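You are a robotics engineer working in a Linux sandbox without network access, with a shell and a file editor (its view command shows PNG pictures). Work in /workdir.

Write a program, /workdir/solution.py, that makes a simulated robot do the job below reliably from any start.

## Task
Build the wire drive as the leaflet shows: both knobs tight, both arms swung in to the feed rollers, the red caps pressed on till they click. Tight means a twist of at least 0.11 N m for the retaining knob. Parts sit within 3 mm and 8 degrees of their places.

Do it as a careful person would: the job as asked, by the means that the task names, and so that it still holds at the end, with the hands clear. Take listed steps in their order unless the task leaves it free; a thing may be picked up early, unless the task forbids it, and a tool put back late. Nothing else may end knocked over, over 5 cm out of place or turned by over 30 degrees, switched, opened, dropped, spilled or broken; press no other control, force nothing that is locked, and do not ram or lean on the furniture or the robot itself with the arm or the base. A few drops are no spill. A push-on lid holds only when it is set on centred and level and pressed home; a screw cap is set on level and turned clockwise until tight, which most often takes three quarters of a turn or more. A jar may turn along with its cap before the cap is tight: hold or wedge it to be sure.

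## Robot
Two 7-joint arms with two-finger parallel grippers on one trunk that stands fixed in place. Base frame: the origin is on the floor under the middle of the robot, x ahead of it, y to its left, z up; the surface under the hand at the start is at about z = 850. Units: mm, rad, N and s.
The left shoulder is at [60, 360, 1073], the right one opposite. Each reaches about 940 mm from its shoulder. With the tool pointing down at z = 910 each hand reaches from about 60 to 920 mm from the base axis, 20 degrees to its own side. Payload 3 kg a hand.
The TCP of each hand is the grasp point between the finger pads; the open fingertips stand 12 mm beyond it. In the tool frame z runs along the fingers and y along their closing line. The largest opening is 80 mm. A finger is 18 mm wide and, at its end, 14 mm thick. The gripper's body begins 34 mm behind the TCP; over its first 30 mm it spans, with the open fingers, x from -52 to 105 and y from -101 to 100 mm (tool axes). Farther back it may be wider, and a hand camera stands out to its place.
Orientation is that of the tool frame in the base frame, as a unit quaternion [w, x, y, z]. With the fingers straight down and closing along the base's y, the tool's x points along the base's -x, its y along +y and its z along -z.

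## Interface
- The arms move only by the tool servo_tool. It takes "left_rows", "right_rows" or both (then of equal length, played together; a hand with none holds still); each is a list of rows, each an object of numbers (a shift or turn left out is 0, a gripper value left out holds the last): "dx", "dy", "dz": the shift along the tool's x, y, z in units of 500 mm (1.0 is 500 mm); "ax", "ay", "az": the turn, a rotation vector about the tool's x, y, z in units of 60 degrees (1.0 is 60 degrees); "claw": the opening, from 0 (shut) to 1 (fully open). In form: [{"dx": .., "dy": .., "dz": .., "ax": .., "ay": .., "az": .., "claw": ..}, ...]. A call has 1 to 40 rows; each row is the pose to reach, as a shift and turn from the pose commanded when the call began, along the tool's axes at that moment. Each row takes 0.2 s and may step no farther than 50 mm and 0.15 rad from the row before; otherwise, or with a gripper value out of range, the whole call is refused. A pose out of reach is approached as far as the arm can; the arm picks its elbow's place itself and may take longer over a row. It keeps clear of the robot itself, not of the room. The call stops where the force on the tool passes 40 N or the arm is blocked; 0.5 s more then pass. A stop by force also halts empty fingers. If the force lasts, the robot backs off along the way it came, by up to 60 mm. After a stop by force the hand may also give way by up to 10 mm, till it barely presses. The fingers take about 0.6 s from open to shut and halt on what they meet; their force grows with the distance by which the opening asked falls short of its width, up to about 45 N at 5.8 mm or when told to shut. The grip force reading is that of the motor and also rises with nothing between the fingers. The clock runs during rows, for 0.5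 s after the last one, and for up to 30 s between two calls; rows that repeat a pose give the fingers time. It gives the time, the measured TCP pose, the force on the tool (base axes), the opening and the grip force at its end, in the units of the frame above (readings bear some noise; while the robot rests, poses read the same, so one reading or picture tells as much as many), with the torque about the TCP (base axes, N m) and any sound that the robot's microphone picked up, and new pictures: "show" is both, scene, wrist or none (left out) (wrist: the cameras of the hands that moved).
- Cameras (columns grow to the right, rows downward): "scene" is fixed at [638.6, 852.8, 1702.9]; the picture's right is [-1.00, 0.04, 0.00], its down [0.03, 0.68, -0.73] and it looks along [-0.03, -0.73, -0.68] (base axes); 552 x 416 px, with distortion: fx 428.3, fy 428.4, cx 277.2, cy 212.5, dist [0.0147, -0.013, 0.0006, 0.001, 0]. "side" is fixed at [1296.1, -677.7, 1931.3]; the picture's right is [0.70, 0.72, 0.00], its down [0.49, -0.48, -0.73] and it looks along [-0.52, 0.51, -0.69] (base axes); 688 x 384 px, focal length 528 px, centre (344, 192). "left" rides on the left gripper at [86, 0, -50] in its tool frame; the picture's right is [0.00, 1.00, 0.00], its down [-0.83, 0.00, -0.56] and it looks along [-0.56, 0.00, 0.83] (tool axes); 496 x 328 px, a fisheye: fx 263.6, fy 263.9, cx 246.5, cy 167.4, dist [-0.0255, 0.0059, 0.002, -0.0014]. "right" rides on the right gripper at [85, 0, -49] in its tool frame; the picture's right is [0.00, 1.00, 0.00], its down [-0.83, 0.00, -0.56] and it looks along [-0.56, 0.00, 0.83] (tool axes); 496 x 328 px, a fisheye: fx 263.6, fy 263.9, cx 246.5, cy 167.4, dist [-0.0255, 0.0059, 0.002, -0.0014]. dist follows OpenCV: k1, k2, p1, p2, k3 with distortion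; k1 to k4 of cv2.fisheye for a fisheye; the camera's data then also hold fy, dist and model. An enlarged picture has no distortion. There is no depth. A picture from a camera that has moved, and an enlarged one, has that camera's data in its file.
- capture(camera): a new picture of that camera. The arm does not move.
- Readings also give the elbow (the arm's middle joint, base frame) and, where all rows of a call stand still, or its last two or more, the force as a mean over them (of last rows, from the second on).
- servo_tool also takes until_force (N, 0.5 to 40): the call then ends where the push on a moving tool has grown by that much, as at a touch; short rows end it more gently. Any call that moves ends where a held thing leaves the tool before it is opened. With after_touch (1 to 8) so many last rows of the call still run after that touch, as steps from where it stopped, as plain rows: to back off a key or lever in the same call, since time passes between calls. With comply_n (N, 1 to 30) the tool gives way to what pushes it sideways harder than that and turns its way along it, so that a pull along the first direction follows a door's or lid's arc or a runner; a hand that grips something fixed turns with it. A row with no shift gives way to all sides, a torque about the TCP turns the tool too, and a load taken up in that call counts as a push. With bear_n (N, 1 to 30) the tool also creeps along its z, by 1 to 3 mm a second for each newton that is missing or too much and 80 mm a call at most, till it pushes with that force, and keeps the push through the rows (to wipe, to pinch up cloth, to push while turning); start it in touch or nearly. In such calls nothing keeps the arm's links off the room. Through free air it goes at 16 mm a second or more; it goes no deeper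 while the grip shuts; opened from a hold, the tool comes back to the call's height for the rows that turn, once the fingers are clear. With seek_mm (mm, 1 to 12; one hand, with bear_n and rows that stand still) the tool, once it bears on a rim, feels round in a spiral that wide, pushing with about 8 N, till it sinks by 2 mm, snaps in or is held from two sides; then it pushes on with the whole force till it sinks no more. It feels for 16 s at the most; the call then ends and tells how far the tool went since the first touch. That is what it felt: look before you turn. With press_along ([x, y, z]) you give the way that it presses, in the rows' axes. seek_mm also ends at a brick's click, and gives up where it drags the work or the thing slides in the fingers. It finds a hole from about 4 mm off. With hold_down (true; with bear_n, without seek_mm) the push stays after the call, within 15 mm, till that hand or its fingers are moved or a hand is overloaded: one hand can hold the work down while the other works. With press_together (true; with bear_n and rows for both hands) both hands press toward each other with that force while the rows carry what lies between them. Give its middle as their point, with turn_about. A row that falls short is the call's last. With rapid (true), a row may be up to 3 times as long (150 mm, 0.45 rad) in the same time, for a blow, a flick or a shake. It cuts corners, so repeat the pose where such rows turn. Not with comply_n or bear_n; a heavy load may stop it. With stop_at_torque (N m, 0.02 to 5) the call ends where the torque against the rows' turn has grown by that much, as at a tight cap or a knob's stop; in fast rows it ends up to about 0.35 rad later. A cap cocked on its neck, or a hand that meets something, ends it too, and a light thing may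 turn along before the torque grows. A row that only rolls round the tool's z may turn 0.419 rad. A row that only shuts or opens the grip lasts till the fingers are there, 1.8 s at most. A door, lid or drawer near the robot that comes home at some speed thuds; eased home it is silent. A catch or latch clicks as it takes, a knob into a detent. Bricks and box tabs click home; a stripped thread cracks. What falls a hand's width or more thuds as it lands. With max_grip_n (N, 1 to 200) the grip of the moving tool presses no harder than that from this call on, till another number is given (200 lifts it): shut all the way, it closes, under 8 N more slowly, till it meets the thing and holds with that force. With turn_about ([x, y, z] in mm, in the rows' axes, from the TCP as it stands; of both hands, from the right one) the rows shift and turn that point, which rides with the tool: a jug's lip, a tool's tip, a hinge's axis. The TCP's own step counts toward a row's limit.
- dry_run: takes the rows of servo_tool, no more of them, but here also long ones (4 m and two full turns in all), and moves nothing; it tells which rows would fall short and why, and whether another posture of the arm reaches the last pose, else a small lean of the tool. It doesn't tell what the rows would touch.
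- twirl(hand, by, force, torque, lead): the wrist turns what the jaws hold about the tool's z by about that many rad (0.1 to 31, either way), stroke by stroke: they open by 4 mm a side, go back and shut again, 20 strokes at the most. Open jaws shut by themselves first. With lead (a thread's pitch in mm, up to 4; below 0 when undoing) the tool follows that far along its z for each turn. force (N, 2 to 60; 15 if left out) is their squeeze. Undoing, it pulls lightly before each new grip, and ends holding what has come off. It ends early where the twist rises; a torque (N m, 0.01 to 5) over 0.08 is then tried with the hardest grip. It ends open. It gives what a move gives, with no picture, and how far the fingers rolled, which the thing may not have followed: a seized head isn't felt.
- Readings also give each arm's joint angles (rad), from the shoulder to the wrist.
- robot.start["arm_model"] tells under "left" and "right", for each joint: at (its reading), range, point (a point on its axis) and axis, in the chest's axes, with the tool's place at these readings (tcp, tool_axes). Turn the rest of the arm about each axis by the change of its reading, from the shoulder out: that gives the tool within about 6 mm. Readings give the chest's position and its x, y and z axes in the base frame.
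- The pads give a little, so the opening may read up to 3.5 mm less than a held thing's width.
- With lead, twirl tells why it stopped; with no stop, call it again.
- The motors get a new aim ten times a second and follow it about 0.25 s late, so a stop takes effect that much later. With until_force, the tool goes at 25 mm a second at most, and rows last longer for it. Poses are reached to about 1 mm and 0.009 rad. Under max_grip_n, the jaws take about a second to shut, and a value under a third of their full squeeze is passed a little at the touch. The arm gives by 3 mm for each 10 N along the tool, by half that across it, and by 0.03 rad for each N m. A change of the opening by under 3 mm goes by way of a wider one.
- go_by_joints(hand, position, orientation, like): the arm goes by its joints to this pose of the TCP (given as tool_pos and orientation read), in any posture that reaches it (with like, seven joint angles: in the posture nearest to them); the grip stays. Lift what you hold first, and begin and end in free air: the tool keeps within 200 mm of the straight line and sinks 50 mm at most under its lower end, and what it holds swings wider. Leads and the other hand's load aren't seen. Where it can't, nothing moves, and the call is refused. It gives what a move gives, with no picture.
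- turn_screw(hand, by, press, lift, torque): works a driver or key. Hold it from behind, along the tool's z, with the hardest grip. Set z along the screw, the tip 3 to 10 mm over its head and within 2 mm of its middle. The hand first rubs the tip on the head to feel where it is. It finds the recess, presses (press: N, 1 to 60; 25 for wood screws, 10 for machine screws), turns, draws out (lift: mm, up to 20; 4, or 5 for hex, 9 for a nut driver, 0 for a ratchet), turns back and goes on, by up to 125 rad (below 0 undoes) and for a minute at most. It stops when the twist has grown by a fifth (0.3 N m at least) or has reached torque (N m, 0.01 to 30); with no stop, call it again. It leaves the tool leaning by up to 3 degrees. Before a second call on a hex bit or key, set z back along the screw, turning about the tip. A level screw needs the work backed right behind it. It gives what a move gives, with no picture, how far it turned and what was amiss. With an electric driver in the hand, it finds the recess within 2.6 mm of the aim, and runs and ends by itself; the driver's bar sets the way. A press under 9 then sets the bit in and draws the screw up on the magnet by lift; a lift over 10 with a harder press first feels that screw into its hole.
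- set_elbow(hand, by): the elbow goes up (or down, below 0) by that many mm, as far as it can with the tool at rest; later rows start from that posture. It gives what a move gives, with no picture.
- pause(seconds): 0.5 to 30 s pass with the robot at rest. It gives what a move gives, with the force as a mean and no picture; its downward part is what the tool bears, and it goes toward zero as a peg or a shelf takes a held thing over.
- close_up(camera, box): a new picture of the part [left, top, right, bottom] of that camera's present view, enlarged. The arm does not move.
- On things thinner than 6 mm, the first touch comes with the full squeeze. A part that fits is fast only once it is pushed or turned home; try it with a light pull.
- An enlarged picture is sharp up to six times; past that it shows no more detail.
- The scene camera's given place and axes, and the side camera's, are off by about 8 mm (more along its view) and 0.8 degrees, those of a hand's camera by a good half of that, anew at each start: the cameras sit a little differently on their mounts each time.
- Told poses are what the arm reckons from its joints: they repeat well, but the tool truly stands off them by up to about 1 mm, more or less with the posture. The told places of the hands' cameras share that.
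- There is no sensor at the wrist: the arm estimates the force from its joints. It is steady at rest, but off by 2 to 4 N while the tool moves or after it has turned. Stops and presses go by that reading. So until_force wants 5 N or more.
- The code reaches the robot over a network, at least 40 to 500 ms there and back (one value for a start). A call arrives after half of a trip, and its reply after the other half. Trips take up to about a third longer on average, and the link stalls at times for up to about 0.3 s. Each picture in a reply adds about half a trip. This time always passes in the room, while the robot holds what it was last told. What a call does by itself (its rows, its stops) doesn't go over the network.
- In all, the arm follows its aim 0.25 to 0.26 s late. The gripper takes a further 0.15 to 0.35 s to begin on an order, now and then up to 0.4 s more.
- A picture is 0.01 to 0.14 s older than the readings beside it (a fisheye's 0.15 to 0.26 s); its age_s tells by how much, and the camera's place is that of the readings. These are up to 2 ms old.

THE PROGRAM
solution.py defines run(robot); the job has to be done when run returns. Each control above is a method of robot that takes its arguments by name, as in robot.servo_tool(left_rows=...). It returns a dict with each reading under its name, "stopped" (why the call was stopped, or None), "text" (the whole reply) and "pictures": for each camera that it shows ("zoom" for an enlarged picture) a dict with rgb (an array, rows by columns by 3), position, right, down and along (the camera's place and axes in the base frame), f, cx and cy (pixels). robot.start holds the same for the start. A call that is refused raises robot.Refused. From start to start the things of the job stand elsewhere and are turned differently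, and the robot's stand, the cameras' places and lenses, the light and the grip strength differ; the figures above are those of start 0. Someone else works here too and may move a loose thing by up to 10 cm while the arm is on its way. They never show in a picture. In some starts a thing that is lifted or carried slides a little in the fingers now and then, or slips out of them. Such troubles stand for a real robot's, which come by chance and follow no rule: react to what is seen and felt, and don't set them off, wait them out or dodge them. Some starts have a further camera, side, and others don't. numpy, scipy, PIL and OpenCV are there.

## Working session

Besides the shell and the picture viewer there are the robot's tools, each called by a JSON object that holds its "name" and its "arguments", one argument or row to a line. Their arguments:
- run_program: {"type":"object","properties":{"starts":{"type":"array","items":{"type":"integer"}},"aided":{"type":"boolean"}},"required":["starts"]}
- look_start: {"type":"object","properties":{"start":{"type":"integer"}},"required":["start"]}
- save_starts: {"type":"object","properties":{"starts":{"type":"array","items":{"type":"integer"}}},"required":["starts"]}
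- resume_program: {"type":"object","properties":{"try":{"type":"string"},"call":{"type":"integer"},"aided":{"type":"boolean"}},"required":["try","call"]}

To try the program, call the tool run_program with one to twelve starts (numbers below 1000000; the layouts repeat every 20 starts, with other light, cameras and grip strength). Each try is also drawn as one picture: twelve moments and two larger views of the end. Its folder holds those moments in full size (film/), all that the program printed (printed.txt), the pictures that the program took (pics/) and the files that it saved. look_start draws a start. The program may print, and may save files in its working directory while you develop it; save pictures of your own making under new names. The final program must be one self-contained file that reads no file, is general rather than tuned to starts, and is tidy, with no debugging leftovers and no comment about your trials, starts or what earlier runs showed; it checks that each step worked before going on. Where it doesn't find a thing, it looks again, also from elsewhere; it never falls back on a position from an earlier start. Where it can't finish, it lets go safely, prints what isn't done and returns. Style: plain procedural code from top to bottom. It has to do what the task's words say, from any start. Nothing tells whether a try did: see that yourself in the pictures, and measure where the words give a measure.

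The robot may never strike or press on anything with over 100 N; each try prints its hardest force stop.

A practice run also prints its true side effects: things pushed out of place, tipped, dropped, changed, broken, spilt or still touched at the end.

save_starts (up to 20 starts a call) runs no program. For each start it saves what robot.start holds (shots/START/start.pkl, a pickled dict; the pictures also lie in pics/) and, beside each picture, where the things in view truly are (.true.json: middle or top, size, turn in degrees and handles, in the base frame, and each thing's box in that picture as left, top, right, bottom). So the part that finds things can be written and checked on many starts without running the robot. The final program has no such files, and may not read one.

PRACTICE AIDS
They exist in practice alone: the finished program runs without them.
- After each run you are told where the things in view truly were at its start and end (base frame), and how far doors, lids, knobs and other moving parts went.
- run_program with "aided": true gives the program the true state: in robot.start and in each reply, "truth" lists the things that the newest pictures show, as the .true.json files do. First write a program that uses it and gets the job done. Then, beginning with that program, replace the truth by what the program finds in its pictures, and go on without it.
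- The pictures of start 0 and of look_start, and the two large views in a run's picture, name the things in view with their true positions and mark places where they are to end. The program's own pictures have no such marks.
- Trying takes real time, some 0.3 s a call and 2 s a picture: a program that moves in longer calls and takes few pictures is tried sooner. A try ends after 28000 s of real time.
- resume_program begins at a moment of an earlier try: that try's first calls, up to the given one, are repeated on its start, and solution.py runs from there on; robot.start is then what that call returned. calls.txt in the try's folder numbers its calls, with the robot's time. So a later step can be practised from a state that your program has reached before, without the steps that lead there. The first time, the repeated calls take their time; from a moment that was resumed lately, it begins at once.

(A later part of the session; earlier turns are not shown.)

```bash
cd /workdir && cat src/40_fit* src/45_scan* src/50_robot* src/55_room*
```

```text
# ---------------------------------------------------------------- fitting shapes to pictures

WEBER = 0.02


def project(pic, points):
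    """Pixels and depths of points in an enlarged picture."""
    v = (points - pic['cam'][:3, 3]) @ pic['cam'][:3, :3]
    depth = np.maximum(v[..., 2], 1.0)
    return v[..., :2] / depth[..., None] * pic['f'] + pic['mid'], depth


def back_project(pic, pixel, z):
    """Where the ray through a pixel meets the level z."""
    ray = pic['cam'][:3, :3] @ np.r_[(np.asarray(pixel) - pic['mid']) / pic['f'], 1]
    return pic['cam'][:3, 3] + ray * (z - pic['cam'][2, 3]) / ray[2]


def gradients(pic, blur):
    """The colour gradient's tensor (xx, xy, yy) at a blur, in units of the picture's faintest clear edge."""
    blur = 2 ** (round(2 * np.log2(max(blur, 0.7))) / 2)
    if blur not in pic['cache']:
        soft = cv2.GaussianBlur(pic['rgb'].astype(np.float32), (0, 0), blur)
        gx, gy = (cv2.Sobel(soft, -1, a, 1 - a, scale=1 / 8) for a in (1, 0))
        tensor = np.dstack([(gx * gx).mean(2), (gx * gy).mean(2), (gy * gy).mean(2)])
        noise = np.sqrt(np.percentile((tensor[..., 0] + tensor[..., 2])[::3, ::3], 35))
        faint = 2.0 * noise + 1.0 / np.hypot(blur, 1.0)
        if 'known' in pic:
            faint = (faint + WEBER * soft.mean(2) / np.hypot(blur, 1.0) + 999.0 * pic['known'])[..., None]
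        pic['cache'][blur] = (tensor / faint ** 2).astype(np.float32)
    return pic['cache'][blur]


def sample(image, pixels):
    pixels = pixels.astype(np.float32)
    return cv2.remap(image, pixels[..., 0], pixels[..., 1], cv2.INTER_LINEAR, borderMode=cv2.BORDER_REPLICATE)


def in_view(shape, T, pic, edges='edges'):
    """The edge samples that a picture should show: points, pixels, depths, normals in the picture, weights."""
    rows, eye = shape[edges], apply(inv(T), pic['cam'][:3, 3])
    to_eye = unit(eye - rows[:, :3])
    a, b = (to_eye * rows[:, 6:9]).sum(1), (to_eye * rows[:, 9:12]).sum(1)
    outline = a * b <= 0
    keep = outline | ((rows[:, 13] == SHARP) & (np.maximum(a, b) > 0.1))
    keep[keep] = ~hidden_by(shape['solids'], rows[keep, :3], eye, shape.get('shrink', 0.6))
    rows, outline = rows[keep], outline[keep]
    points = apply(T, rows[:, :3])
    pixels, depth = project(pic, points)
    along = project(pic, points + 0.1 * rows[:, 3:6] @ T[:3, :3].T)[0] - pixels
    weight = rows[:, 12] * np.minimum(np.linalg.norm(along, axis=1) * depth / pic['f'] / 0.1, 1)
    weight *= np.where(outline, 1.0, 0.7)
    keep = (pixels > 3).all(1) & (pixels < np.array(pic['rgb'].shape[1::-1]) - 4).all(1)
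    keep &= ~hidden_by(pic['screens'], points, pic['cam'][:3, 3], -0.5)
    normals = unit(along)[:, ::-1] * [1, -1]
    return points[keep], pixels[keep], depth[keep], normals[keep], weight[keep]


def find_edges(pic, pixels, normals, reach, blur):
    """For each sample the offset (px) of the likeliest edge along its normal, and how clear that edge is (0 to 1)."""
    step = max(0.5, reach / 12)
    offsets = np.arange(-np.ceil(reach / step) - 1, np.ceil(reach / step) + 2) * step
    tensor = sample(gradients(pic, blur), pixels[:, None] + offsets[None, :, None] * normals[:, None])
    nx, ny = normals[:, :1], normals[:, 1:]
    across = tensor[..., 0] * nx * nx + 2 * tensor[..., 1] * nx * ny + tensor[..., 2] * ny * ny
    lengthwise = tensor[..., 0] + tensor[..., 2] - across
    clear = np.maximum(across - 3 * lengthwise, 0) / (across + 1.0)
    strength = np.sqrt(np.maximum(across, 1e-9))
    left, mid, right = strength[:, :-2], strength[:, 1:-1], strength[:, 2:]
    merit = ((mid > left) & (mid >= right)) * clear[:, 1:-1]
    best = np.argmax(merit * mid ** 0.25 * np.exp(-1.2 * (offsets[1:-1] / reach) ** 2), axis=1)
    i = np.arange(len(best))
    left, mid, right = left[i, best], mid[i, best], right[i, best]
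    fine = np.clip(0.5 * (right - left) / np.maximum(2 * mid - left - right, 1e-6), -0.5, 0.5)
    return offsets[best + 1] + fine * step, merit[i, best]


def match(shape, T, pic, reach, edges='edges'):
    """Compares a posed shape with a picture within reach (mm).

    Gives the points, the way (in space) in which each moves across its edge, its miss (mm), how clear and how
    near its edge is, and the length that it stands for."""
    points, pixels, depth, normals, weight = in_view(shape, T, pic, edges)
    if len(points) < 5:
        return np.zeros((0, 3)), np.zeros((0, 3)), np.zeros(0), np.zeros(0), np.zeros(0)
    per_mm = pic['f'] / np.median(depth)
    reach = max(reach * per_mm, 1.6)
    offset, clear = find_edges(pic, pixels, normals, reach, reach / 3.5)
    slope = -((pixels - pic['mid']) * normals).sum(1) / pic['f']
    across = np.c_[normals, slope] @ pic['cam'][:3, :3].T
    return points, across, offset * depth / pic['f'], clear / (1 + (offset / (0.5 * reach)) ** 4), weight


def fit(shape, T, pics, reaches, prior=None, edges='edges'):
    """Moves a pose until the shape's edges lie on those of the pictures.

    prior is a pose and a 6 x 6 weight on the shift and turn away from it, both in the base's axes."""
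    for reach in reaches:
        stiff, pull = np.diag([0.02] * 3 + [6.0] * 3) / reach ** 2, np.zeros(6)
        for pic in pics:
            points, across, miss, good, weight = match(shape, T, pic, reach, edges)
            J = np.c_[across, np.cross(points - T[:3, 3], across)]
            w = 0.2 * weight * good / (0.25 * reach) ** 2
            stiff, pull = stiff + J.T @ (J * w[:, None]), pull + J.T @ (w * miss)
        if prior is not None:
            stiff = stiff + prior[1]
            pull = pull + prior[1] @ np.r_[prior[0][:3, 3] - T[:3, 3], rotvec(prior[0][:3, :3] @ T[:3, :3].T)]
        change = np.linalg.solve(stiff, pull)
        T = frame(T[:3, 3] + change[:3], rot(change[3:]) @ T[:3, :3])
    return T


def rate(shape, T, pics, reach=0.5, edges='edges'):
    """The share of the expected edges that the pictures show, and their length (mm).

    The direction in which the fewest are found counts for half, so that stripes alone do not pass."""
    found = total = 0.0
    for pic in pics:
        across, _, good, weight = match(shape, T, pic, reach, edges)[1:]
        ways = (across @ pic['cam'][:3, :2] @ np.array([rz(a)[:2, 0] for a in range(0, 180, 15)]).T) ** 4
        worst = ((good * weight) @ ways / (weight @ ways + 1)).min()
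        found, total = found + (good @ weight + worst * weight.sum()) / 2, total + weight.sum()
    return float(found / max(total, 1.0)), float(total)


def merit(shape, T, pics, reach=0.5, edges='edges'):
    """The length of the edges that are found, less a price for each that is expected."""
    share, length = rate(shape, T, pics, reach, edges)
    return (share - 0.2) * length


def refine(shape, start, pics, weight, reach=2.0, finest=0.4):
    """The fit that begins at a pose, first by the rough edges; weight holds it near there."""
    toothed = 0 < shape['period'] < 90
    T = fit(shape, start, pics, reach * np.array([1, 0.8, 0.6, 0.5]), (start, weight + toothed * np.diag([0, 0, 0, 1e3, 1e3, 1e3])), 'rough')
    if toothed:
        spins = [frame(axes=rz(shape['period'] * k / 6)) for k in range(6)]
        spin = max(spins, key=lambda S: merit(shape, T @ S, pics, 1.2))
        T, start = T @ spin, start @ spin
    return fit(shape, T, pics, np.geomspace(1.2, finest, 6), (start, weight))
# ---------------------------------------------------------------- searching pictures for shapes

def from_above(pic, middle, half, pitch):
    """The picture as a camera in its place would take it looking straight down, with maps of the nearness of clear
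    edges in twelve directions. The maps have a cell every pitch mm at middle's level, the picture four pixels."""
    view = dict(pic, cam=frame(pic['cam'][:3, 3], np.diag([1.0, -1.0, -1.0])), f=4 * (pic['cam'][2, 3] - middle[2]) / pitch,
                mid=np.zeros(2), cache={})
    size = int(8 * half / pitch)
    view['mid'] = size / 2 - project(view, np.asarray(middle, float))[0]
    old, new = (np.array([[p['f'], 0, p['mid'][0]], [0, p['f'], p['mid'][1]], [0, 0, 1]]) @ p['cam'][:3, :3].T for p in (pic, view))
    warp = new @ np.linalg.inv(old), (size, size)
    view['rgb'] = cv2.warpPerspective(pic['rgb'], *warp, borderMode=cv2.BORDER_REPLICATE)
    inside = cv2.warpPerspective(np.ones(pic['rgb'].shape[:2], np.float32), *warp)
    if 'known' in pic:
        view['known'] = cv2.warpPerspective(pic['known'], *warp)
    xx, xy, yy = cv2.split(gradients(view, 1.4))
    maps = []
    for nx, ny in (rz(15 * k)[:2, 0].astype(np.float32) for k in range(12)):
        across = xx * nx * nx + 2 * xy * nx * ny + yy * ny * ny
        by = np.array([round(ny), round(nx)])
        crest = (across >= np.roll(across, by, (0, 1))) & (across >= np.roll(across, -by, (0, 1)))
        clear = np.maximum(4 * across - 3 * (xx + yy), 0) / (across + 1) * crest
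        wide = [cv2.dilate(clear, cv2.getStructuringElement(cv2.MORPH_ELLIPSE, (n, n)))[::4, ::4] for n in (5, 9)]
        maps.append((wide[0] + wide[1]) / 2)
    busy = cv2.blur((xx + yy) / (xx + yy + 1), (5, 5))[::4, ::4]
    maps = np.where(inside[::4, ::4] > 0.9, maps + [busy - 0.25, 0.75 - busy], np.float32(0.28))
    if 'known' in pic:
        maps = np.where(view['known'][::4, ::4] > 0, np.float32(0.3), maps)
    view['maps'] = np.pad(maps, ((0, 0), (MARGIN, MARGIN), (MARGIN, MARGIN)), constant_values=0.28)
    return view


def scan(view, shape, poses, spot, half, count):
    """Slides each pose within half (mm) of a spot; gives the count best places as (merit, pose)."""
    rows, eye = shape['pattern'][::len(shape['pattern']) // 300 * 2 + 1], view['cam'][:3, 3]
    poses = frame(spot) @ poses
    eyes = np.einsum('mji,mj->mi', poses[:, :3, :3], eye - poses[:, :3, 3])
    to_eye = unit(eyes[:, None] - rows[:, :3])
    a, b = (to_eye * rows[:, 6:9]).sum(2), (to_eye * rows[:, 9:12]).sum(2)
    which, row = np.nonzero((a * b <= 0) | ((rows[:, 13] != OUTLINE_ONLY) & (np.maximum(a, b) > 0.1)))
    keep = ~hidden_by(shape['solids'], rows[row, :3], eyes[which], 0.6)
    which, row = which[keep], row[keep]
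    points, ways = (np.einsum('nij,nj->ni', poses[which, :3, :3], rows[row, i:i + 3]) for i in (0, 3))
    pixels, depth = project(view, points + poses[which, :3, 3])
    along = project(view, points + poses[which, :3, 3] + ways)[0] - pixels
    weight = rows[row, 12] * np.minimum(np.linalg.norm(along, axis=1) * depth / view['f'], 1) * np.where((a * b <= 0)[which, row], 1, 0.6)
    weight = (weight * len(shape['pattern']) / len(rows)).astype(np.float32)
    direction = np.round(np.arctan2(along[:, 0], -along[:, 1]) * 12 / np.pi).astype(int) % 12
    direction = np.where(rows[row, 13] >= BUSY, rows[row, 13].astype(int), direction)
    pitch = 4 * np.median(depth) / view['f']
    n = int(half / pitch) + 1
    windows = np.lib.stride_tricks.sliding_window_view(view['maps'], (2 * n + 1, 2 * n + 1), (1, 2))
    u, v = np.clip(np.round(pixels / 4).astype(int) + MARGIN - n, 0, windows.shape[1] - 1).T
    starts = np.searchsorted(which, np.arange(len(poses) + 1))
    scores = np.array([np.tensordot(weight[i:j], windows[direction[i:j], v[i:j], u[i:j]], 1) - 0.3 * weight[i:j].sum()
                       for i, j in zip(starts, starts[1:])])
    best, found = scores.max(0), []
    peaks = np.argwhere(best == ndimage.maximum_filter(best, 9))
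    for v, u in sorted(map(tuple, peaks), key=lambda p: -best[p])[:count]:
        found.append((float(best[v, u]), shifted(poses[scores[:, v, u].argmax()], [(u - n) * pitch, (n - v) * pitch, 0])))
    return found


MARGIN = 90


# ---------------------------------------------------------------- the robot

DOWN = np.diag([-1.0, 1.0, -1.0])
SIDE = {'left': 1, 'right': -1}
OTHER = {'left': 'right', 'right': 'left'}
bot = {}


class Trouble(Exception):
    """A step did not work out; the caller may look again and retry."""


def connect(robot):
    bot.update(robot=robot, reading=robot.start, lens={}, mount={}, heard='')
    for hand in SIDE:
        lens = bot['lens'][hand] = robot.start['pictures'][hand]
        axes = Rotation.from_matrix(np.array([lens['right'], lens['down'], lens['along']], float).T).as_matrix()
        bot['mount'][hand] = inv(tool(hand)) @ frame(lens['position'], axes)


def call(name, **arguments):
    try:
        reply = getattr(bot['robot'], name)(**arguments)
    except bot['robot'].Refused as refusal:
        raise Trouble(f'{name} was refused: {refusal}')
    if 'left_tool_pos' in reply:
        bot['reading'] = reply
    bot['heard'] += ' '.join(line for line in reply['text'].splitlines() if line.startswith('heard'))
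    return reply


def tool(hand):
    w, x, y, z = bot['reading'][hand + '_orientation']
    return frame(bot['reading'][hand + '_tool_pos'], Rotation.from_quat([x, y, z, w]).as_matrix())


def gap(hand):
    return bot['reading'][hand + '_finger_gap']


def force(hand):
    return np.array(bot['reading'][hand + '_contact_force'])


def joints(hand):
    return np.array(bot['reading'][hand + '_joint angles'])


def shoulder(hand):
    return np.add(bot['reading']['chest position'], bot['robot'].start['arm_model'][hand]['point'][0])


def forward(hand, angles):
    """The tool's pose at these joint angles, and each joint's axis and place."""
    model = bot['robot'].start['arm_model'][hand]
    R, t = np.eye(3), np.array(bot['reading']['chest position'], float)
    axes, places = [], []
    for axis, point, turn in zip(np.array(model['axis']), np.array(model['point']), angles - model['at']):
        axes.append(R @ axis)
        places.append(R @ point + t)
        R = R @ rot(axis * turn)
        t = places[-1] - R @ point
    return frame(R @ model['tcp'] + t, R @ np.array(model['tool_axes']).T), np.array(axes), np.array(places)


def solve(hand, goal):
    """Joint angles with the elbow up that put the tool at goal with room to spare, or None."""
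    low, high = np.array(bot['robot'].start['arm_model'][hand]['range']).T
    low, high = low + [0.1, 0.1, 0.1, 0.5, 0.1, 0.15, 0.12], high - 0.12
    if norm(goal[:3, 3] - 207 * goal[:3, 2] - shoulder(hand)) > 810:
        return None
    angles = np.array([0, 0, 0, 1.8, 0, 1.3, 0.0])
    for step in range(30):
        T, axes, places = forward(hand, angles)
        if step < 3:
            level = goal[:3, 0] @ swing(T[:3, 2], goal[:3, 2]) @ T[:3, :2]
            angles[6] += np.arctan2(level[1], level[0]) * np.sign(axes[6] @ T[:3, 2])
            T, axes, places = forward(hand, angles)
        miss = np.r_[goal[:3, 3] - T[:3, 3], 300 * cv2.Rodrigues(goal[:3, :3] @ T[:3, :3].T)[0].ravel()]
        if norm(miss) < 1.5:
            middle = (low[6] + high[6]) / 2
            angles[6] = middle + wrap(angles[6] - middle, 2 * np.pi)
            return angles if low[6] < angles[6] < high[6] else None
        J = np.vstack([np.cross(axes, T[:3, 3] - places).T, 300 * axes.T]) * [1, 1, 0.5, 1, 1, 1, 1]
        change = J.T @ np.linalg.solve(J @ J.T + 400 * np.eye(6), miss * min(1, 250 / norm(miss)))
        angles += change * [1, 1, 0.5, 1, 1, 1, 1]
        angles[:6] = np.clip(angles[:6], low[:6], high[:6])
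    return None


def split_turn(hand, goal):
    """The lean (a rotation vector) and the roll about the tool (rad) that lead to goal within the wrist's range."""
    now = tool(hand)[:3, :3]
    lean = swing(now[:, 2], goal[:3, 2])
    level = goal[:3, 0] @ lean @ now[:, :2]
    roll = np.arctan2(level[1], level[0])
    angles = solve(hand, goal) if abs(roll) > 0.8 else None
    if angles is not None:
        wanted = (angles[6] - joints(hand)[6]) * np.sign(forward(hand, angles)[1][6] @ goal[:3, 2])
        roll = wanted + wrap(roll - wanted, 2 * np.pi)
    return rotvec(lean), roll


def path(hand, goal, speed):
    """Poses, one for each row, on a straight line to goal; speed is in mm a second."""
    start = tool(hand)
    lean, roll = split_turn(hand, goal)
    shift = goal[:3, 3] - start[:3, 3]
    count = int(np.ceil(max(norm(shift) / (0.2 * speed), np.hypot(norm(lean), roll) / min(0.135, speed / 500), 1)))
    steps = np.ones(count) if count < 2 else np.r_[0.5, np.ones(count - 1), 0.45, 0.15]
    return [frame(start[:3, 3] + s * shift, rot(s * lean) @ start[:3, :3] @ rot([0, 0, s * roll]))
            for s in np.cumsum(steps) / steps.sum()]


def play(hand, poses, opening=None, **options):
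    """Takes the tool through poses, in as many calls as that needs; ends at a stop."""
    for first in range(0, len(poses), 22 if len(poses) > 26 else 26):
        back, rows = inv(tool(hand)), []
        for pose in poses[first:first + (22 if len(poses) > 26 else 26)]:
            step = back @ pose
            numbers = np.r_[step[:3, 3] / 500, rotvec(step[:3, :3]) / np.radians(60)]
            rows.append(dict(zip(('dx', 'dy', 'dz', 'ax', 'ay', 'az'), map(float, numbers))))
            if opening is not None:
                rows[-1]['claw'] = float(np.clip(opening / 80, 0, 1))
        reply = call('servo_tool', **{hand + '_rows': rows}, **options)
        if reply['stopped']:
            break
    return reply


def go(hand, goal, speed=220, opening=None, **options):
    """A straight move through free air, with time at its end to come to rest."""
    for _ in range(2):
        reply = play(hand, path(hand, goal, speed) + [goal], opening, **options)
        miss = inv(goal) @ tool(hand)
        if reply['stopped']:
            break
        if norm(miss[:3, 3]) < 4 and norm(rotvec(miss[:3, :3])) < 0.04:
            return
    raise Trouble(f'the {hand} hand did not get there: {reply["stopped"] or "it fell short"}')


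def settle(hand, goal, speed=60):
    """A short move that is corrected until the tool reads as wanted."""
    for _ in range(3):
        go(hand, goal, speed)
        if norm(tool(hand)[:3, 3] - goal[:3, 3]) < 0.25:
            break


def feel(hand, goal, push, **options):
    """A slow straight move that ends at a touch; tells whether it did."""
    return bool(play(hand, path(hand, goal, options.pop('speed', 18)), until_force=push, **options)['stopped'])


def grip(hand, opening, rows=2, **options):
    return play(hand, [tool(hand)] * rows, opening, **options)


def camera(hand):
    return tool(hand) @ bot['mount'][hand]


def aimed(hand, point, away, yaw, tilt, above=5.0):
    """The tool's pose, turned by yaw and tilted by tilt, whose camera has point that far away and so many degrees
    above the middle of its picture. With a tilt of 34 the camera looks straight down."""
    axes = rz(yaw) @ ry(tilt) @ DOWN
    mount = bot['mount'][hand]
    ray = axes @ mount[:3, :3] @ rx(above)[:, 2]
    return frame(np.asarray(point, float) - away * ray - axes @ mount[:3, 3], axes)


def zoom(hand, point, radius):
    """An enlarged picture of a ball of that radius (mm) about a point."""
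    lens = bot['lens'][hand]
    v = apply(inv(camera(hand)), point)
    off = np.arctan2(np.hypot(v[0], v[1]), v[2])
    bent = off * (1 + np.polyval(list(lens['dist'])[::-1] + [0], off ** 2))
    middle = lens['f'] * bent * unit(v[:2]) + [lens['cx'], lens['cy']]
    half = max(lens['f'] * np.arctan(radius / norm(v)), 20)
    size = np.array(lens['rgb'].shape[1::-1])
    corners = np.r_[np.clip(middle - half, 0, size - 30), np.clip(middle + half, 30, size)]
    picture = call('close_up', camera=hand, box=[int(round(c)) for c in corners])['pictures']['zoom']
    return dict(rgb=np.asarray(picture['rgb']), tool=tool(hand), cam=camera(hand), f=picture['f'], cache={},
                mid=np.array([picture['cx'], picture['cy']]) - 0.5, screens=moved(finger_solids(gap(hand)), tool(hand)),
                point=np.array(point, float), radius=radius)


def mosaic(hand, point, radius):
    """The same, twice as fine: blended from four enlarged pictures."""
    cam, size = camera(hand), 1000
    v = apply(inv(cam), point)
    f = size / 2 * v[2] / radius
    mid, rgb = size / 2 - f * v[:2] / v[2], 0
    for i, j in itertools.product((-1, 1), (-1, 1)):
        piece = zoom(hand, apply(cam, v + radius / 2 * np.array([i, j, 0])), 0.56 * radius)
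        into = np.c_[f / piece['f'] * np.eye(2), mid - f / piece['f'] * piece['mid']]
        columns, rows = (np.clip(0.5 + side * (np.arange(size) - size / 2) / 40, 0, 1) for side in (i, j))
        rgb = rgb + np.outer(rows, columns)[..., None] * cv2.warpAffine(piece['rgb'], into, (size, size), borderMode=cv2.BORDER_REPLICATE)
    return dict(piece, rgb=rgb.astype(np.uint8), f=f, mid=mid, point=np.array(point, float), radius=radius)
# ---------------------------------------------------------------- the hand's shape and the room around it

TIP = 12.0
NOMINAL_TABLE = 850.0
world = dict(housing=None, boards=[], loose=[], fitted=[], held=None, failed=[])


def finger_solids(opening):
    solids = []
    for T in (frame([0, opening / 2, 0]), frame([0, -opening / 2, 0], rz(180))):
        solids += [box([-9, 0, -6], [9, 14.5, TIP], T), box([-10, 9, -16], [10, 21, -6], T), box([-10.5, 11, -34], [10.5, 26.5, -16], T)]
    return solids


def skin(lo, hi, step):
    """Points all over the faces of a box."""
    grid = np.stack(np.meshgrid(*(np.linspace(a, b, int(np.ceil((b - a) / step)) + 1) for a, b in zip(lo, hi))), -1).reshape(-1, 3)
    return grid[((grid == lo) | (grid == hi)).any(1)]


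FINGER = np.vstack([skin([-9, 0, -6], [9, 14.5, TIP], 3.7), skin([-10, 9, -15], [10, 20.5, -11], 5),
                    skin([-10.5, 12, -32], [10.5, 26.5, -22], 5.3)])
BODY = np.vstack([skin([-22, -101, -50], [22, 101, -34], 12), skin([-31, -102, -100], [31, 102, -75], 35),
                  skin([-52, -18, -77], [-29, 18, -41], 12), skin([-45, -45, -200], [45, 45, -107], 45),
                  apply(frame([89, 0, -64], ry(-34)), skin([-13, -13, -13], [13, 13, 13], 13)), [[65, 0, -70], [45, 0, -80]]])


def finger_points(opening):
    one = FINGER + [0, opening / 2, 0]
    return np.vstack([one, one * [1, -1, 1]])


def table_level():
    return NOMINAL_TABLE if world['housing'] is None else world['housing'][2, 3] - PLATE_HEIGHT


def solids_of(part):
    return moved(SHAPES[part['kind']]['solids'], part['T'])


def middle_of(part):
    return apply(part['T'], SHAPES[part['kind']]['middle'])


def move_housing(T):
    for part in world['fitted']:
        part['T'] = T @ inv(world['housing']) @ part['T']
    world['housing'] = T


def obstacles(without=None):
    """All that the hand must keep off: table, housing, boards, parts, and the tackle round the working area."""
    on_table = shifted(world['housing'], [0, 0, -PLATE_HEIGHT])
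    solids = [box([-900, -1500, -99], [900, 1500, 0], on_table), box([222, -1500, 0], [900, 1500, 45], on_table),
              box([245, -220, 0], [900, -40, 100], on_table), box([-900, 472, 0], [900, 1500, 22], on_table),
              box([-900, 555, 0], [900, 1500, 130], on_table)] + moved(HOUSING['solids'], world['housing'])
    for T in world['boards']:
        solids += moved(BOARD['solids'], T)
    for part in world['loose'] + world['fitted']:
        if part is not without:
            solids += solids_of(part)
    return solids


def near(solids, point, reach):
    return [solid for solid in solids if distance([solid], np.array([point]))[0] < reach]


def room_for(T, opening, solids):
    """How much room (mm) the hand has at a pose; its body asks for 4 mm more than its fingers do."""
    return min(distance(solids, apply(T, finger_points(opening))).min(), distance(solids, apply(T, BODY)).min() - 4)


def backed(T, by):
    """The pose T drawn back along the tool."""
    return T @ frame([0, 0, -by])


def travel(hand, goal, opening=None):
    """Goes up, across above everything on the table, and down to goal."""
    start = tool(hand)
    droop = max(-(BODY @ T[2, :3]).min() for T in [start] + path(hand, goal, 400))
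    level = table_level() + 135 + max(droop + 10, 0)
    ends = [frame([*T[:2, 3], max(T[2, 3], level)], T[:3, :3]) for T in (start, goal)]
    if norm(goal[:2, 3] - start[:2, 3]) > 8 or norm(rotvec(goal[:3, :3] @ start[:3, :3].T)) > 0.15:
        if ends[0][2, 3] > start[2, 3] + 3:
            go(hand, ends[0], 120)
        if ends[1][2, 3] > goal[2, 3] + 3:
            go(hand, ends[1], opening=opening)
    go(hand, goal, opening=opening)


def park(hand):
    """Takes a hand out of the other's way, back into its easy posture."""
    home = frame([400, 390 * SIDE[hand], 1200], DOWN)
    if norm(tool(hand)[:3, 3] - home[:3, 3]) > 20:
        if tool(hand)[2, 3] < 1080:
            go(hand, shifted(tool(hand), [0, 0, 60]), 120)
        go(hand, home)
```

```bash
cd /workdir && cat src/60_cal* src/65_find*
```

```text
# ---------------------------------------------------------------- the housing, and the hand cameras' true mounts

def bearing(hand, point):
    return heading(np.asarray(point)[:2] - shoulder(hand)[:2])


def look(hand, point, radius, away, turn=0, tilt=15):
    """Takes the camera to a point, turned so far from the arm's bearing or as near to that as it can, and pictures it."""
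    park(OTHER[hand])
    solids = obstacles() if world['housing'] is not None else []
    for more_turn, more_tilt in (0, 0), (0, -15), (-45, 0), (45, 0), (-90, 0), (-90, -15), (-180, 0), (-180, -20), (0, -30):
        view = aimed(hand, point, away, bearing(hand, point) + turn + more_turn, tilt + more_tilt)
        if solve(hand, view) is not None and room_for(view, 80, solids) > 20:
            travel(hand, view, 80)
            return (mosaic if 100 < radius < 200 else zoom)(hand, point, radius)
    raise Trouble(f'the {hand} camera cannot get to {np.round(point[:2])}')


def find_housing():
    poses = np.array([frame(axes=rz(yaw)) for yaw in range(0, 360, 3)])
    for hand, x, y in ('left', 610, 20), ('right', 610, -20), ('left', 610, 260), ('right', 610, -260), ('left', 440, 20), ('right', 780, -20):
        spot = np.array([x, y, NOMINAL_TABLE + PLATE_HEIGHT])
        pic = look(hand, spot, 250, 380, tilt=12)
        fits = []
        for _, T in scan(from_above(pic, spot, 330, 3), HOUSING, poses, spot, 220, 4):
            for start in T, turned(T, rz(180)):
                fits.append(fit(HOUSING, start, [pic], [8, 6, 5, 4, 3, 2, 2], (start, np.diag([0, 0, 0, 1e5, 1e5, 0])), 'rough'))
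        T = max(fits, key=lambda T: merit(HOUSING, T, [pic], 1.5, 'rough'))
        if merit(HOUSING, T, [pic], 1.5, 'rough') > 330:
            world['housing'] = frame(T[:3, 3], rz(heading(T[:3, 0])))
            return
    raise Trouble('the housing is not in sight')


def solve_mount(hand, pics, plate_level=None):
    """Finds the mount and the housing's place with which all pictures of the housing agree."""
    told, start = bot['mount'][hand], world['housing']

    def unpack(x):
        return told @ frame(x[:3], rot(x[3:6])), turned(shifted(start, x[6:9]), rot([0, 0, x[9]]))

    def misses(x, seen):
        mount, housing = unpack(x)
        rows = [w * (((apply(inv(T @ mount) @ housing, on_housing) - in_camera) * across).sum(1) - miss)
                for T, on_housing, in_camera, across, miss, w in seen]
        return np.concatenate(rows + [0.01 * x[:3], x[3:6], [0 if plate_level is None else 2 * (housing[2, 3] - plate_level)]])

    x = np.zeros(10)
    for reaches, edges, spread in (([14, 12, 10, 8, 6, 4, 3, 2], 'rough', (-12, 0, 12)), ([6, 4, 3, 2, 1.5], 'rough', (0,)),
                                   ([1.5, 1, 0.7], 'edges', (0,)), ([1, 0.7], 'edges', (0,))):
        mount, housing = unpack(x)
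        seen = []
        for pic in pics:
            pic['cam'] = pic['tool'] @ mount
            fits = [fit(HOUSING, shifted(housing, [dx, dy, 0]), [pic], reaches, edges=edges) for dx in spread for dy in spread]
            T = max(fits, key=lambda T: merit(HOUSING, T, [pic], reaches[-1], edges))
            points, across, miss, good, weight = match(HOUSING, T, pic, reaches[-1], edges)
            seen.append((pic['tool'], apply(inv(T), points), apply(inv(pic['cam']), points), across @ pic['cam'][:3, :3], miss,
                         np.sqrt(good * weight / max(good @ weight, 1))))
        best = least_squares(misses, x, x_scale=[1, 1, 1, 0.005, 0.005, 0.005, 1, 1, 1, 0.005], args=(seen,))
        x = best.x
    if np.sqrt(2 * best.cost / len(pics)) > 0.6:
        raise Trouble(f'the pictures of the {hand} hand do not agree')
    bot['mount'][hand], world['housing'] = unpack(x)


def calibrate(hand):
    """Looks at the housing from all round and touches its plate."""
    park(OTHER[hand])
    middle, pics = world['housing'][:3, 3], []
    ahead = bearing(hand, middle)
    for yaw, tilt, lean, aside in ((90, 5, 0, 0), (90, 5, 25, 0), (0, 8, 0, -75), (0, 8, 0, 75), (-90, 5, 25, 0),
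                                   (-90, 5, 0, -75), (-180, 5, 0, 0), (-180, 34, 0, 0)):
        view = turned(aimed(hand, middle, 235, ahead + yaw, tilt), rz(ahead) @ ry(-lean) @ rz(-ahead), middle) @ frame([0, aside, 0])
        if solve(hand, view) is not None:
            go(hand, view, opening=80)
            pics.append(zoom(hand, middle, 140))
    solve_mount(hand, pics)
    spot = frame(apply(world['housing'], [-48, 75 * SIDE[hand], TIP]), rz(ahead - 90) @ DOWN)
    travel(hand, shifted(spot, [0, 0, 45]), 0)
    go(hand, shifted(spot, [0, 0, 8]), 60)
    if not feel(hand, shifted(spot, [0, 0, -7]), 5, speed=8):
        raise Trouble('the plate was not felt')
    level = tool(hand)[2, 3] - TIP
    go(hand, shifted(spot, [0, 0, 90]), 120, 80)
    solve_mount(hand, pics, level)


# ---------------------------------------------------------------- finding the boards and the parts

DOUBTFUL, SURE = 18.0, 42.0
COUNT = {'arm': 2, 'inlet guide': 1, 'middle guide': 1, 'pinion': 1, 'gear': 2, 'roller': 2, 'knob': 2, 'cap': 2}


def is_round(kind):
    return SHAPES[kind]['period'] < 90


def tinted(rgb, colour):
    r, g, b = np.moveaxis(rgb.astype(np.float32), -1, 0)
    if colour == 'red':
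        return (r > 1.08 * np.maximum(g, b) + 10) & (r - g > 1.7 * (g - b))
    if colour == 'green':
        return (g > 1.06 * r + 6) & (g > 1.04 * b + 6)
    if colour == 'blue':
        return (b > 1.15 * r + 8) & (b > 1.03 * g + 2)
    if colour == 'brass':
        return (b < 0.92 * g - 4) & (r > 0.95 * g) & (r < 1.6 * g)
    return np.ptp([r, g, b], axis=0) < 0.18 * g + 10


def colour_share(kind, T, pics):
    """How much of the part's main body has its colour in the pictures."""
    shape = SHAPES[kind]
    _, into, half = shape['solids'][0]
    points = apply(T @ inv(into), np.array(list(itertools.product((-0.55, 0, 0.55), repeat=3))) * half + [0, 0, 0.4 * half[2]])
    return np.mean([tinted(sample(pic['rgb'], project(pic, points)[0][None]), shape['colour']).mean() for pic in pics])


def ground():
    """What loose parts can lie on."""
    return [box([-900, -1500, -99], [900, 1500, 0], shifted(world['housing'], [0, 0, -PLATE_HEIGHT]))] + [
        solid for T in world['boards'] for solid in moved(BOARD['solids'], T)] + moved(HOUSING['solids'], world['housing'])


def at_rest(kind, T, solids, slack):
    """Whether a part could lie so: it sinks into nothing, and what it touches lies round its middle."""
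    points = apply(T, SHAPES[kind]['edges'][::2, :3])
    gaps = distance(solids, points)
    feet = (points[gaps < slack] - apply(T, SHAPES[kind]['middle'])) @ np.array([rz(a)[0] for a in range(0, 360, 45)]).T
    return gaps.min() > -slack and len(feet) > 0 and feet.max(0).min() > -slack


def leanings(steepest, step):
    """Turns that lean a thing every way, about step degrees apart, in three bands of steepness."""
    return [[rot(np.radians(a) * rz(b)[:, 0]) for a in band for b in np.linspace(0, 360, round(360 * np.sin(np.radians(a)) / step), False)]
            for band in np.array_split(np.arange(step, steepest, step), 3)]


def resting_poses(kind, spot, half, fine):
    """Groups of poses in which a part may lie with its middle near a spot: flat on each level, and leaning."""
    shape, table = SHAPES[kind], table_level()
    reach = np.abs(shape['edges'][:, :3] - shape['middle']).max() + half
    levels, outward = [table], []
    for T, size, level in [(T, BOARD_SIZE[:2] / 2, T[2, 3] + BOARD_SIZE[2]) for T in world['boards']] + [
            (world['housing'], PLATE_SIZE / 2, table + PLATE_HEIGHT)]:
        place = apply(inv(T), spot)[:2]
        beyond = np.abs(place) - size
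        if beyond.max() < half:
            levels = [level] + levels * bool(beyond.max() > -half)
        if beyond.max() < reach and T is not world['housing']:
            ways = [T[:3, i] * np.sign(place[i]) for i in (0, 1) if beyond[i] > -reach + 10]
            outward += ways + ([unit(ways[0] + ways[1])] if len(ways) == 2 else [])
    if fine:
        bands = leanings(58, 7) if is_round(kind) else leanings(40, 13)
    else:
        askew, steep = ((-30, 0, 30), (14, 23, 32, 41, 50)) if is_round(kind) else ((0,), (14, 28))
        bands = [[rot(np.radians(a) * rz(b + 90) @ way) for a in steep for b in askew for way in outward]] * bool(outward)
    spins = [rz(shape['period'] * k / 3) for k in range(3 if fine and 0 < shape['period'] < 90 else 1)]
    groups = [(rest['axes'], level) for level in levels for rest in shape['rests']]
    groups += [([lean @ axes for lean in leans for axes in rest['axes']], table if outward else levels[0])
               for leans in bands for rest in shape['rests'] if rest['leans']]
    for turns, level in groups:
        poses = np.tile(np.eye(4), (len(turns) * len(spins), 1, 1))
        poses[:, :3, :3] = [axes @ spin for axes in turns for spin in spins]
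        poses[:, :2, 3] = -(poses[:, :2, :3] @ shape['middle'])
        poses[:, 2, 3] = level - spot[2] - lowest(shape['solids'], poses)
        yield poses


def guesses(view, kind, spot, half, fine=False):
    """Rough poses of a part near a spot that its edges and colour in a view speak for, as (merit, pose)."""
    shape, found = SHAPES[kind], []
    u, v = project(view, spot)[0].astype(int)
    n = int((half + (45 if kind == 'arm' else 10)) * view['f'] / (view['cam'][2, 3] - spot[2]))
    if tinted(view['rgb'][max(v - n, 0):v + n:4, max(u - n, 0):u + n:4], shape['colour']).sum() > 20:
        solids = near(ground(), spot, half + 90)
        pattern = shape['edges' if fine and 0 < shape['period'] < 90 else 'pattern']
        for poses in resting_poses(kind, spot, half, fine):
            found += [(score, T) for score, T in scan(view, dict(shape, pattern=pattern), poses, spot, half, 1 + (not fine) + 2 * (kind == 'arm'))
                      if score > 5 and colour_share(kind, T, [view]) > 0.3 and (fine or at_rest(kind, T, solids, 6))]
    return found


def showing(pics, point, count):
    """The pictures that have a point nearest their middle."""
    off = [np.abs(2 * project(pic, point)[0] / pic['rgb'].shape[1::-1] - 1).max() for pic in pics]
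    return [pics[i] for i in np.argsort(off)[:count] if off[i] < max(0.9, min(off) + 0.01)]


def clash(a, b):
    return norm(middle_of(a) - middle_of(b)) < 100 and min(
        distance(solids_of(p), apply(q['T'], np.vstack([SHAPES[q['kind']]['edges'][::5, :3] * 0.9, SHAPES[q['kind']]['middle']]))).min()
        for p, q in ((a, b), (b, a))) < -2


def judge(shape, T, pics, reach):
    """A pose's merit and the share of its edges found, where each picture may be a little off by itself."""
    rates = []
    for pic in pics:
        along = pic['cam'][:3, 2]
        weight = np.diag([0.3] * 3 + [1e6] * 3)
        weight[:3, :3] += 10 * np.outer(along, along)
        eased = fit(shape, T, [pic], [2.5, 1.8, 1.2, 0.8, reach], (T, weight))
        rates.append(rate(shape, eased, [pic], reach))
    share, length = np.array(rates).T
    return float(np.mean((share - 0.2) * length)), float(share.mean())


def discount_known(pic):
    """The picture, with the edges of the boards and the housing's plate set aside, and faint ones on bright ground."""
    known = np.zeros(pic['rgb'].shape[:2], np.uint8)
    rims = [(T, BOARD_SIZE[:2] / 2, z) for T in world['boards'] for z in (15.5, 0)] + [(world['housing'], PLATE_SIZE / 2, -0.5)]
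    for T, (x, y), z in rims:
        corners = apply(T, [[-x, -y, z], [x, -y, z], [x, y, z], [-x, y, z]])
        for a, b in zip(corners, np.roll(corners, 1, 0)):
            pixels, depth = project(pic, np.linspace(a, b, 30))
            if depth.max() > 100 and (z != 0 or np.cross(b - a, pic['cam'][:3, 3] - a)[2] > 0):
                width = 2.6 * pic['f'] / norm(pic['point'] - pic['cam'][:3, 3])
                cv2.polylines(known, [pixels[depth > 100].round().astype(np.int32)], False, 1, round(width))
    return dict(pic, known=known, cache={})


def examine(kind, pics, spot, half):
    """The likeliest part of that kind within half (mm) of a spot in pictures, or None."""
    shape, fits = SHAPES[kind], []
    pics = [discount_known(pic) for pic in pics]
    solids = near(ground(), spot, half + 90) + [solid for part in world['loose'] + world['fitted'] for solid in solids_of(part)
                                                if half + 8 < norm(middle_of(part)[:2] - spot[:2]) < 150]

    def as_part(T):
        score, share = judge(shape, T, pics, 0.5)
        doubt = (1 if at_rest(kind, T, solids, 5) else 0.5) * (1 if colour_share(kind, T, pics) > 0.3 else 0.4)
        return dict(kind=kind, T=T, merit=min(score, score * doubt), share=share)

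    for pic in pics:
        view = from_above(pic, spot, half + 65, 1.2) if kind == 'arm' else from_above(pic, spot, half + 42, 0.9)
        for _, start in sorted(guesses(view, kind, spot, half, True), key=lambda guess: -guess[0])[:8]:
            fits.append(as_part(refine(shape, start, [pic], np.diag([0, 0, 3, 300, 300, 0]), 1.5 if is_round(kind) else 3.5, 0.5)))
    if fits:
        best = max(fits, key=lambda part: part['merit'])['T']
        flips = [flip @ rz(a) for flip in shape['flips'] for a in ((0,) if is_round(kind) else (0, 180))]
        starts = [best] + [best @ turned(np.eye(4), flip, shape['middle']) for flip in flips]
        fits = [as_part(refine(shape, start, pics, np.diag([0, 0, 2, 100, 100, 0]), 1.5, 0.6)) for start in starts]
    return max((part for part in fits if part['share'] > 0.3 and part['merit'] > DOUBTFUL), key=lambda part: part['merit'], default=None)


def note(part):
    """Adds a part to the loose ones, unless a surer one takes up its place; drops those whose place it takes."""
    rivals = [other for other in world['loose'] + world['fitted'] if clash(part, other)]
    if all(other['merit'] < part['merit'] for other in rivals):
        for other in rivals:
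            forget(other)
        world['loose'].append(part)


def forget(part):
    world['loose'] = [other for other in world['loose'] if other is not part]


def detect(pics, kinds):
    """Notes the parts of these kinds that pictures of the table show."""
    hints = {kind: [] for kind in kinds}
    for pic in pics:
        middle, n = pic['point'], round(pic['radius'] / 45)
        view = from_above(discount_known(pic), middle, 1.15 * pic['radius'], 1.2)
        for x, y, kind in itertools.product(np.arange(n) - (n - 1) / 2, np.arange(n) - (n - 1) / 2, kinds):
            hints[kind] += [(score, apply(T, SHAPES[kind]['middle'])) for score, T in guesses(view, kind, middle + [60 * x, 60 * y, 0], 33)]
    for kind, _ in itertools.product(kinds, range(10)):
        sure = [part for part in world['loose'] + world['fitted'] if part['merit'] > SURE]
        taken = [solid for part in sure for solid in solids_of(part)]
        left = [hint for hint in hints[kind] if distance(taken, hint[1][None])[0] > 5]
        if left and sum(part['kind'] == kind for part in sure) < COUNT[kind]:
            place = max(left, key=lambda hint: hint[0])[1]
            hints[kind] = [hint for hint in left if norm(hint[1][:2] - place[:2]) > 12]
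            for pic in showing(pics, place, 2):
                part = examine(kind, [pic], place, 12)
                if part:
                    note(part)
                if not part or part['merit'] > SURE:
                    break


def settled(part, pics):
    """The part let down on what it lies on, and squared with that where it lies flat."""
    shape, T = SHAPES[part['kind']], part['T']
    if shape['two_faced'] and T[2, 2] < 0:
        T = T @ turned(np.eye(4), rx(180), shape['middle'])
    up = T[2, :3]
    flats = [[0, 0, 1], [0, 0, -1]] + ([unit(up * [1, 1, 0])] if is_round(part['kind']) else [*np.eye(3)[:2], *-np.eye(3)[:2]])
    flat = max(flats, key=lambda flat: up @ flat)
    lies_flat = angle(up, flat) < 6
    if lies_flat:
        T = turned(T, swing(T[:3, :3] @ flat, [0, 0, 1]), apply(T, shape['middle']))
    drop = min((table_level() + height - lowest(shape['solids'], T) for height in (0, BOARD_SIZE[2], PLATE_HEIGHT)), key=abs)
    T = shifted(T, [0, 0, drop * (abs(drop) < 4)])
    return dict(part, T=fit(shape, T, pics, [1.2, 0.9, 0.6], (T, np.diag([0, 0, 1e4, 1e8, 1e8, 0]))))


def find_board(hand, point):
    """The pose of a parts board near a point, or None."""
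    poses = np.array([frame(axes=rz(yaw)) for yaw in range(-90, 90, 2)])
    for turn in 0, -90:
        pic = look(hand, point, 230, 380, turn)
        fits = [fit(BOARD, T, [pic], [6, 4, 3, 2, 1.5], (T, np.diag([0, 0, 1e3, 1e8, 1e8, 0])))
                for _, T in scan(from_above(pic, point, 300, 3), BOARD, poses, point - [0, 0, BOARD_SIZE[2]], 130, 3)]
        T = max(fits, key=lambda T: merit(BOARD, T, [pic], 1.5))
        if merit(BOARD, T, [pic], 1.5) > 150:
            return T


# ---------------------------------------------------------------- searching the table

def hands_for(*points):
    """Both hands, first the one with the shorter reach to these points."""
    return sorted(SIDE, key=lambda hand: max(norm(point[:2] - shoulder(hand)[:2]) for point in points))


def look_by(hands, *view):
    """A picture from the first of these hands that can take it."""
    try:
        return look(hands[0], *view)
    except Trouble:
        return look(hands[1], *view)


def survey(kinds, attempt=0):
    """Pictures the whole working area, each attempt from other places, and notes the boards and parts in it."""
    level = BOARD_SIZE[2] - PLATE_HEIGHT
    xs, ys = ((-125, 55), (410, 250, 85)) if attempt % 2 == 0 else ((-215, -45, 125), (490, 330, 170, 20))
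    boards, pics = [], []
    for side in -1, 1:
        point = apply(world['housing'], [0, 305 * side, level])
        boards.append(find_board(hands_for(point)[0], point))
        for i, y in enumerate(ys[::-side]):
            for x in xs[::(-1) ** i]:
                point = apply(world['housing'], [x, y * side, level])
                with contextlib.suppress(Trouble):
                    pics.append(look_by(hands_for(point), point, 130, 300, -60 * (attempt // 2), 18))
    world['boards'] = [fit(BOARD, T, pics, [3, 2, 1.5, 1], (T, np.diag([0, 0, 1e3, 1e8, 1e8, 0]))) for T in boards if T is not None]
    detect(pics, kinds)


def look_around(point):
    """Finds out anew what lies near a point."""
    for part in world['loose']:
        if norm(middle_of(part)[:2] - point[:2]) < 150:
            part['merit'] = min(part['merit'], DOUBTFUL)
    point = np.r_[point[:2], table_level() + BOARD_SIZE[2]]
    detect([look_by(hands_for(point), point, 160, 300, 0, 18)], list(COUNT))


def inspect(part, site):
    """The part as it lies now, from two close pictures; None if it is not there."""
    kind, point = part['kind'], middle_of(part)
    hands = hands_for(point, apply(world['housing'], site['seat'][:3, 3]))
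    forget(part)
    pics = [look_by(hands, point, 70 if kind == 'arm' else 50, 190, turn, 12) for turn in (0, -90)]
    found = examine(kind, pics, point, 20)
    if found is None or found['share'] < 0.34 or found['merit'] < 30 or any(clash(found, other) for other in world['fitted']):
        return None
    found = dict(settled(found, pics), merit=max(found['merit'], 2 * SURE))
    for other in [other for other in world['loose'] if clash(found, other)]:
        forget(other)
    world['loose'].append(found)
    return found


def find_part(site):
    """A loose part for a site, freshly measured."""
    kind, place = site['kind'], apply(world['housing'], site['seat'][:3, 3] * [1, 3, 1])
    for attempt in range(5):
        if attempt:
            survey([kind], attempt - 1)
        for _ in range(8):
            known = [part for part in world['loose'] if part['kind'] == kind]
            if not known:
                break
            part = min(known, key=lambda part: (-min(part['merit'], SURE), not part.get('handled'), norm(middle_of(part) - place)))
            found = inspect(part, site)
            if found:
                return found
            if part['merit'] > SURE:
                look_around(middle_of(part))
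    raise Trouble(f'no {kind} is to be found')
```

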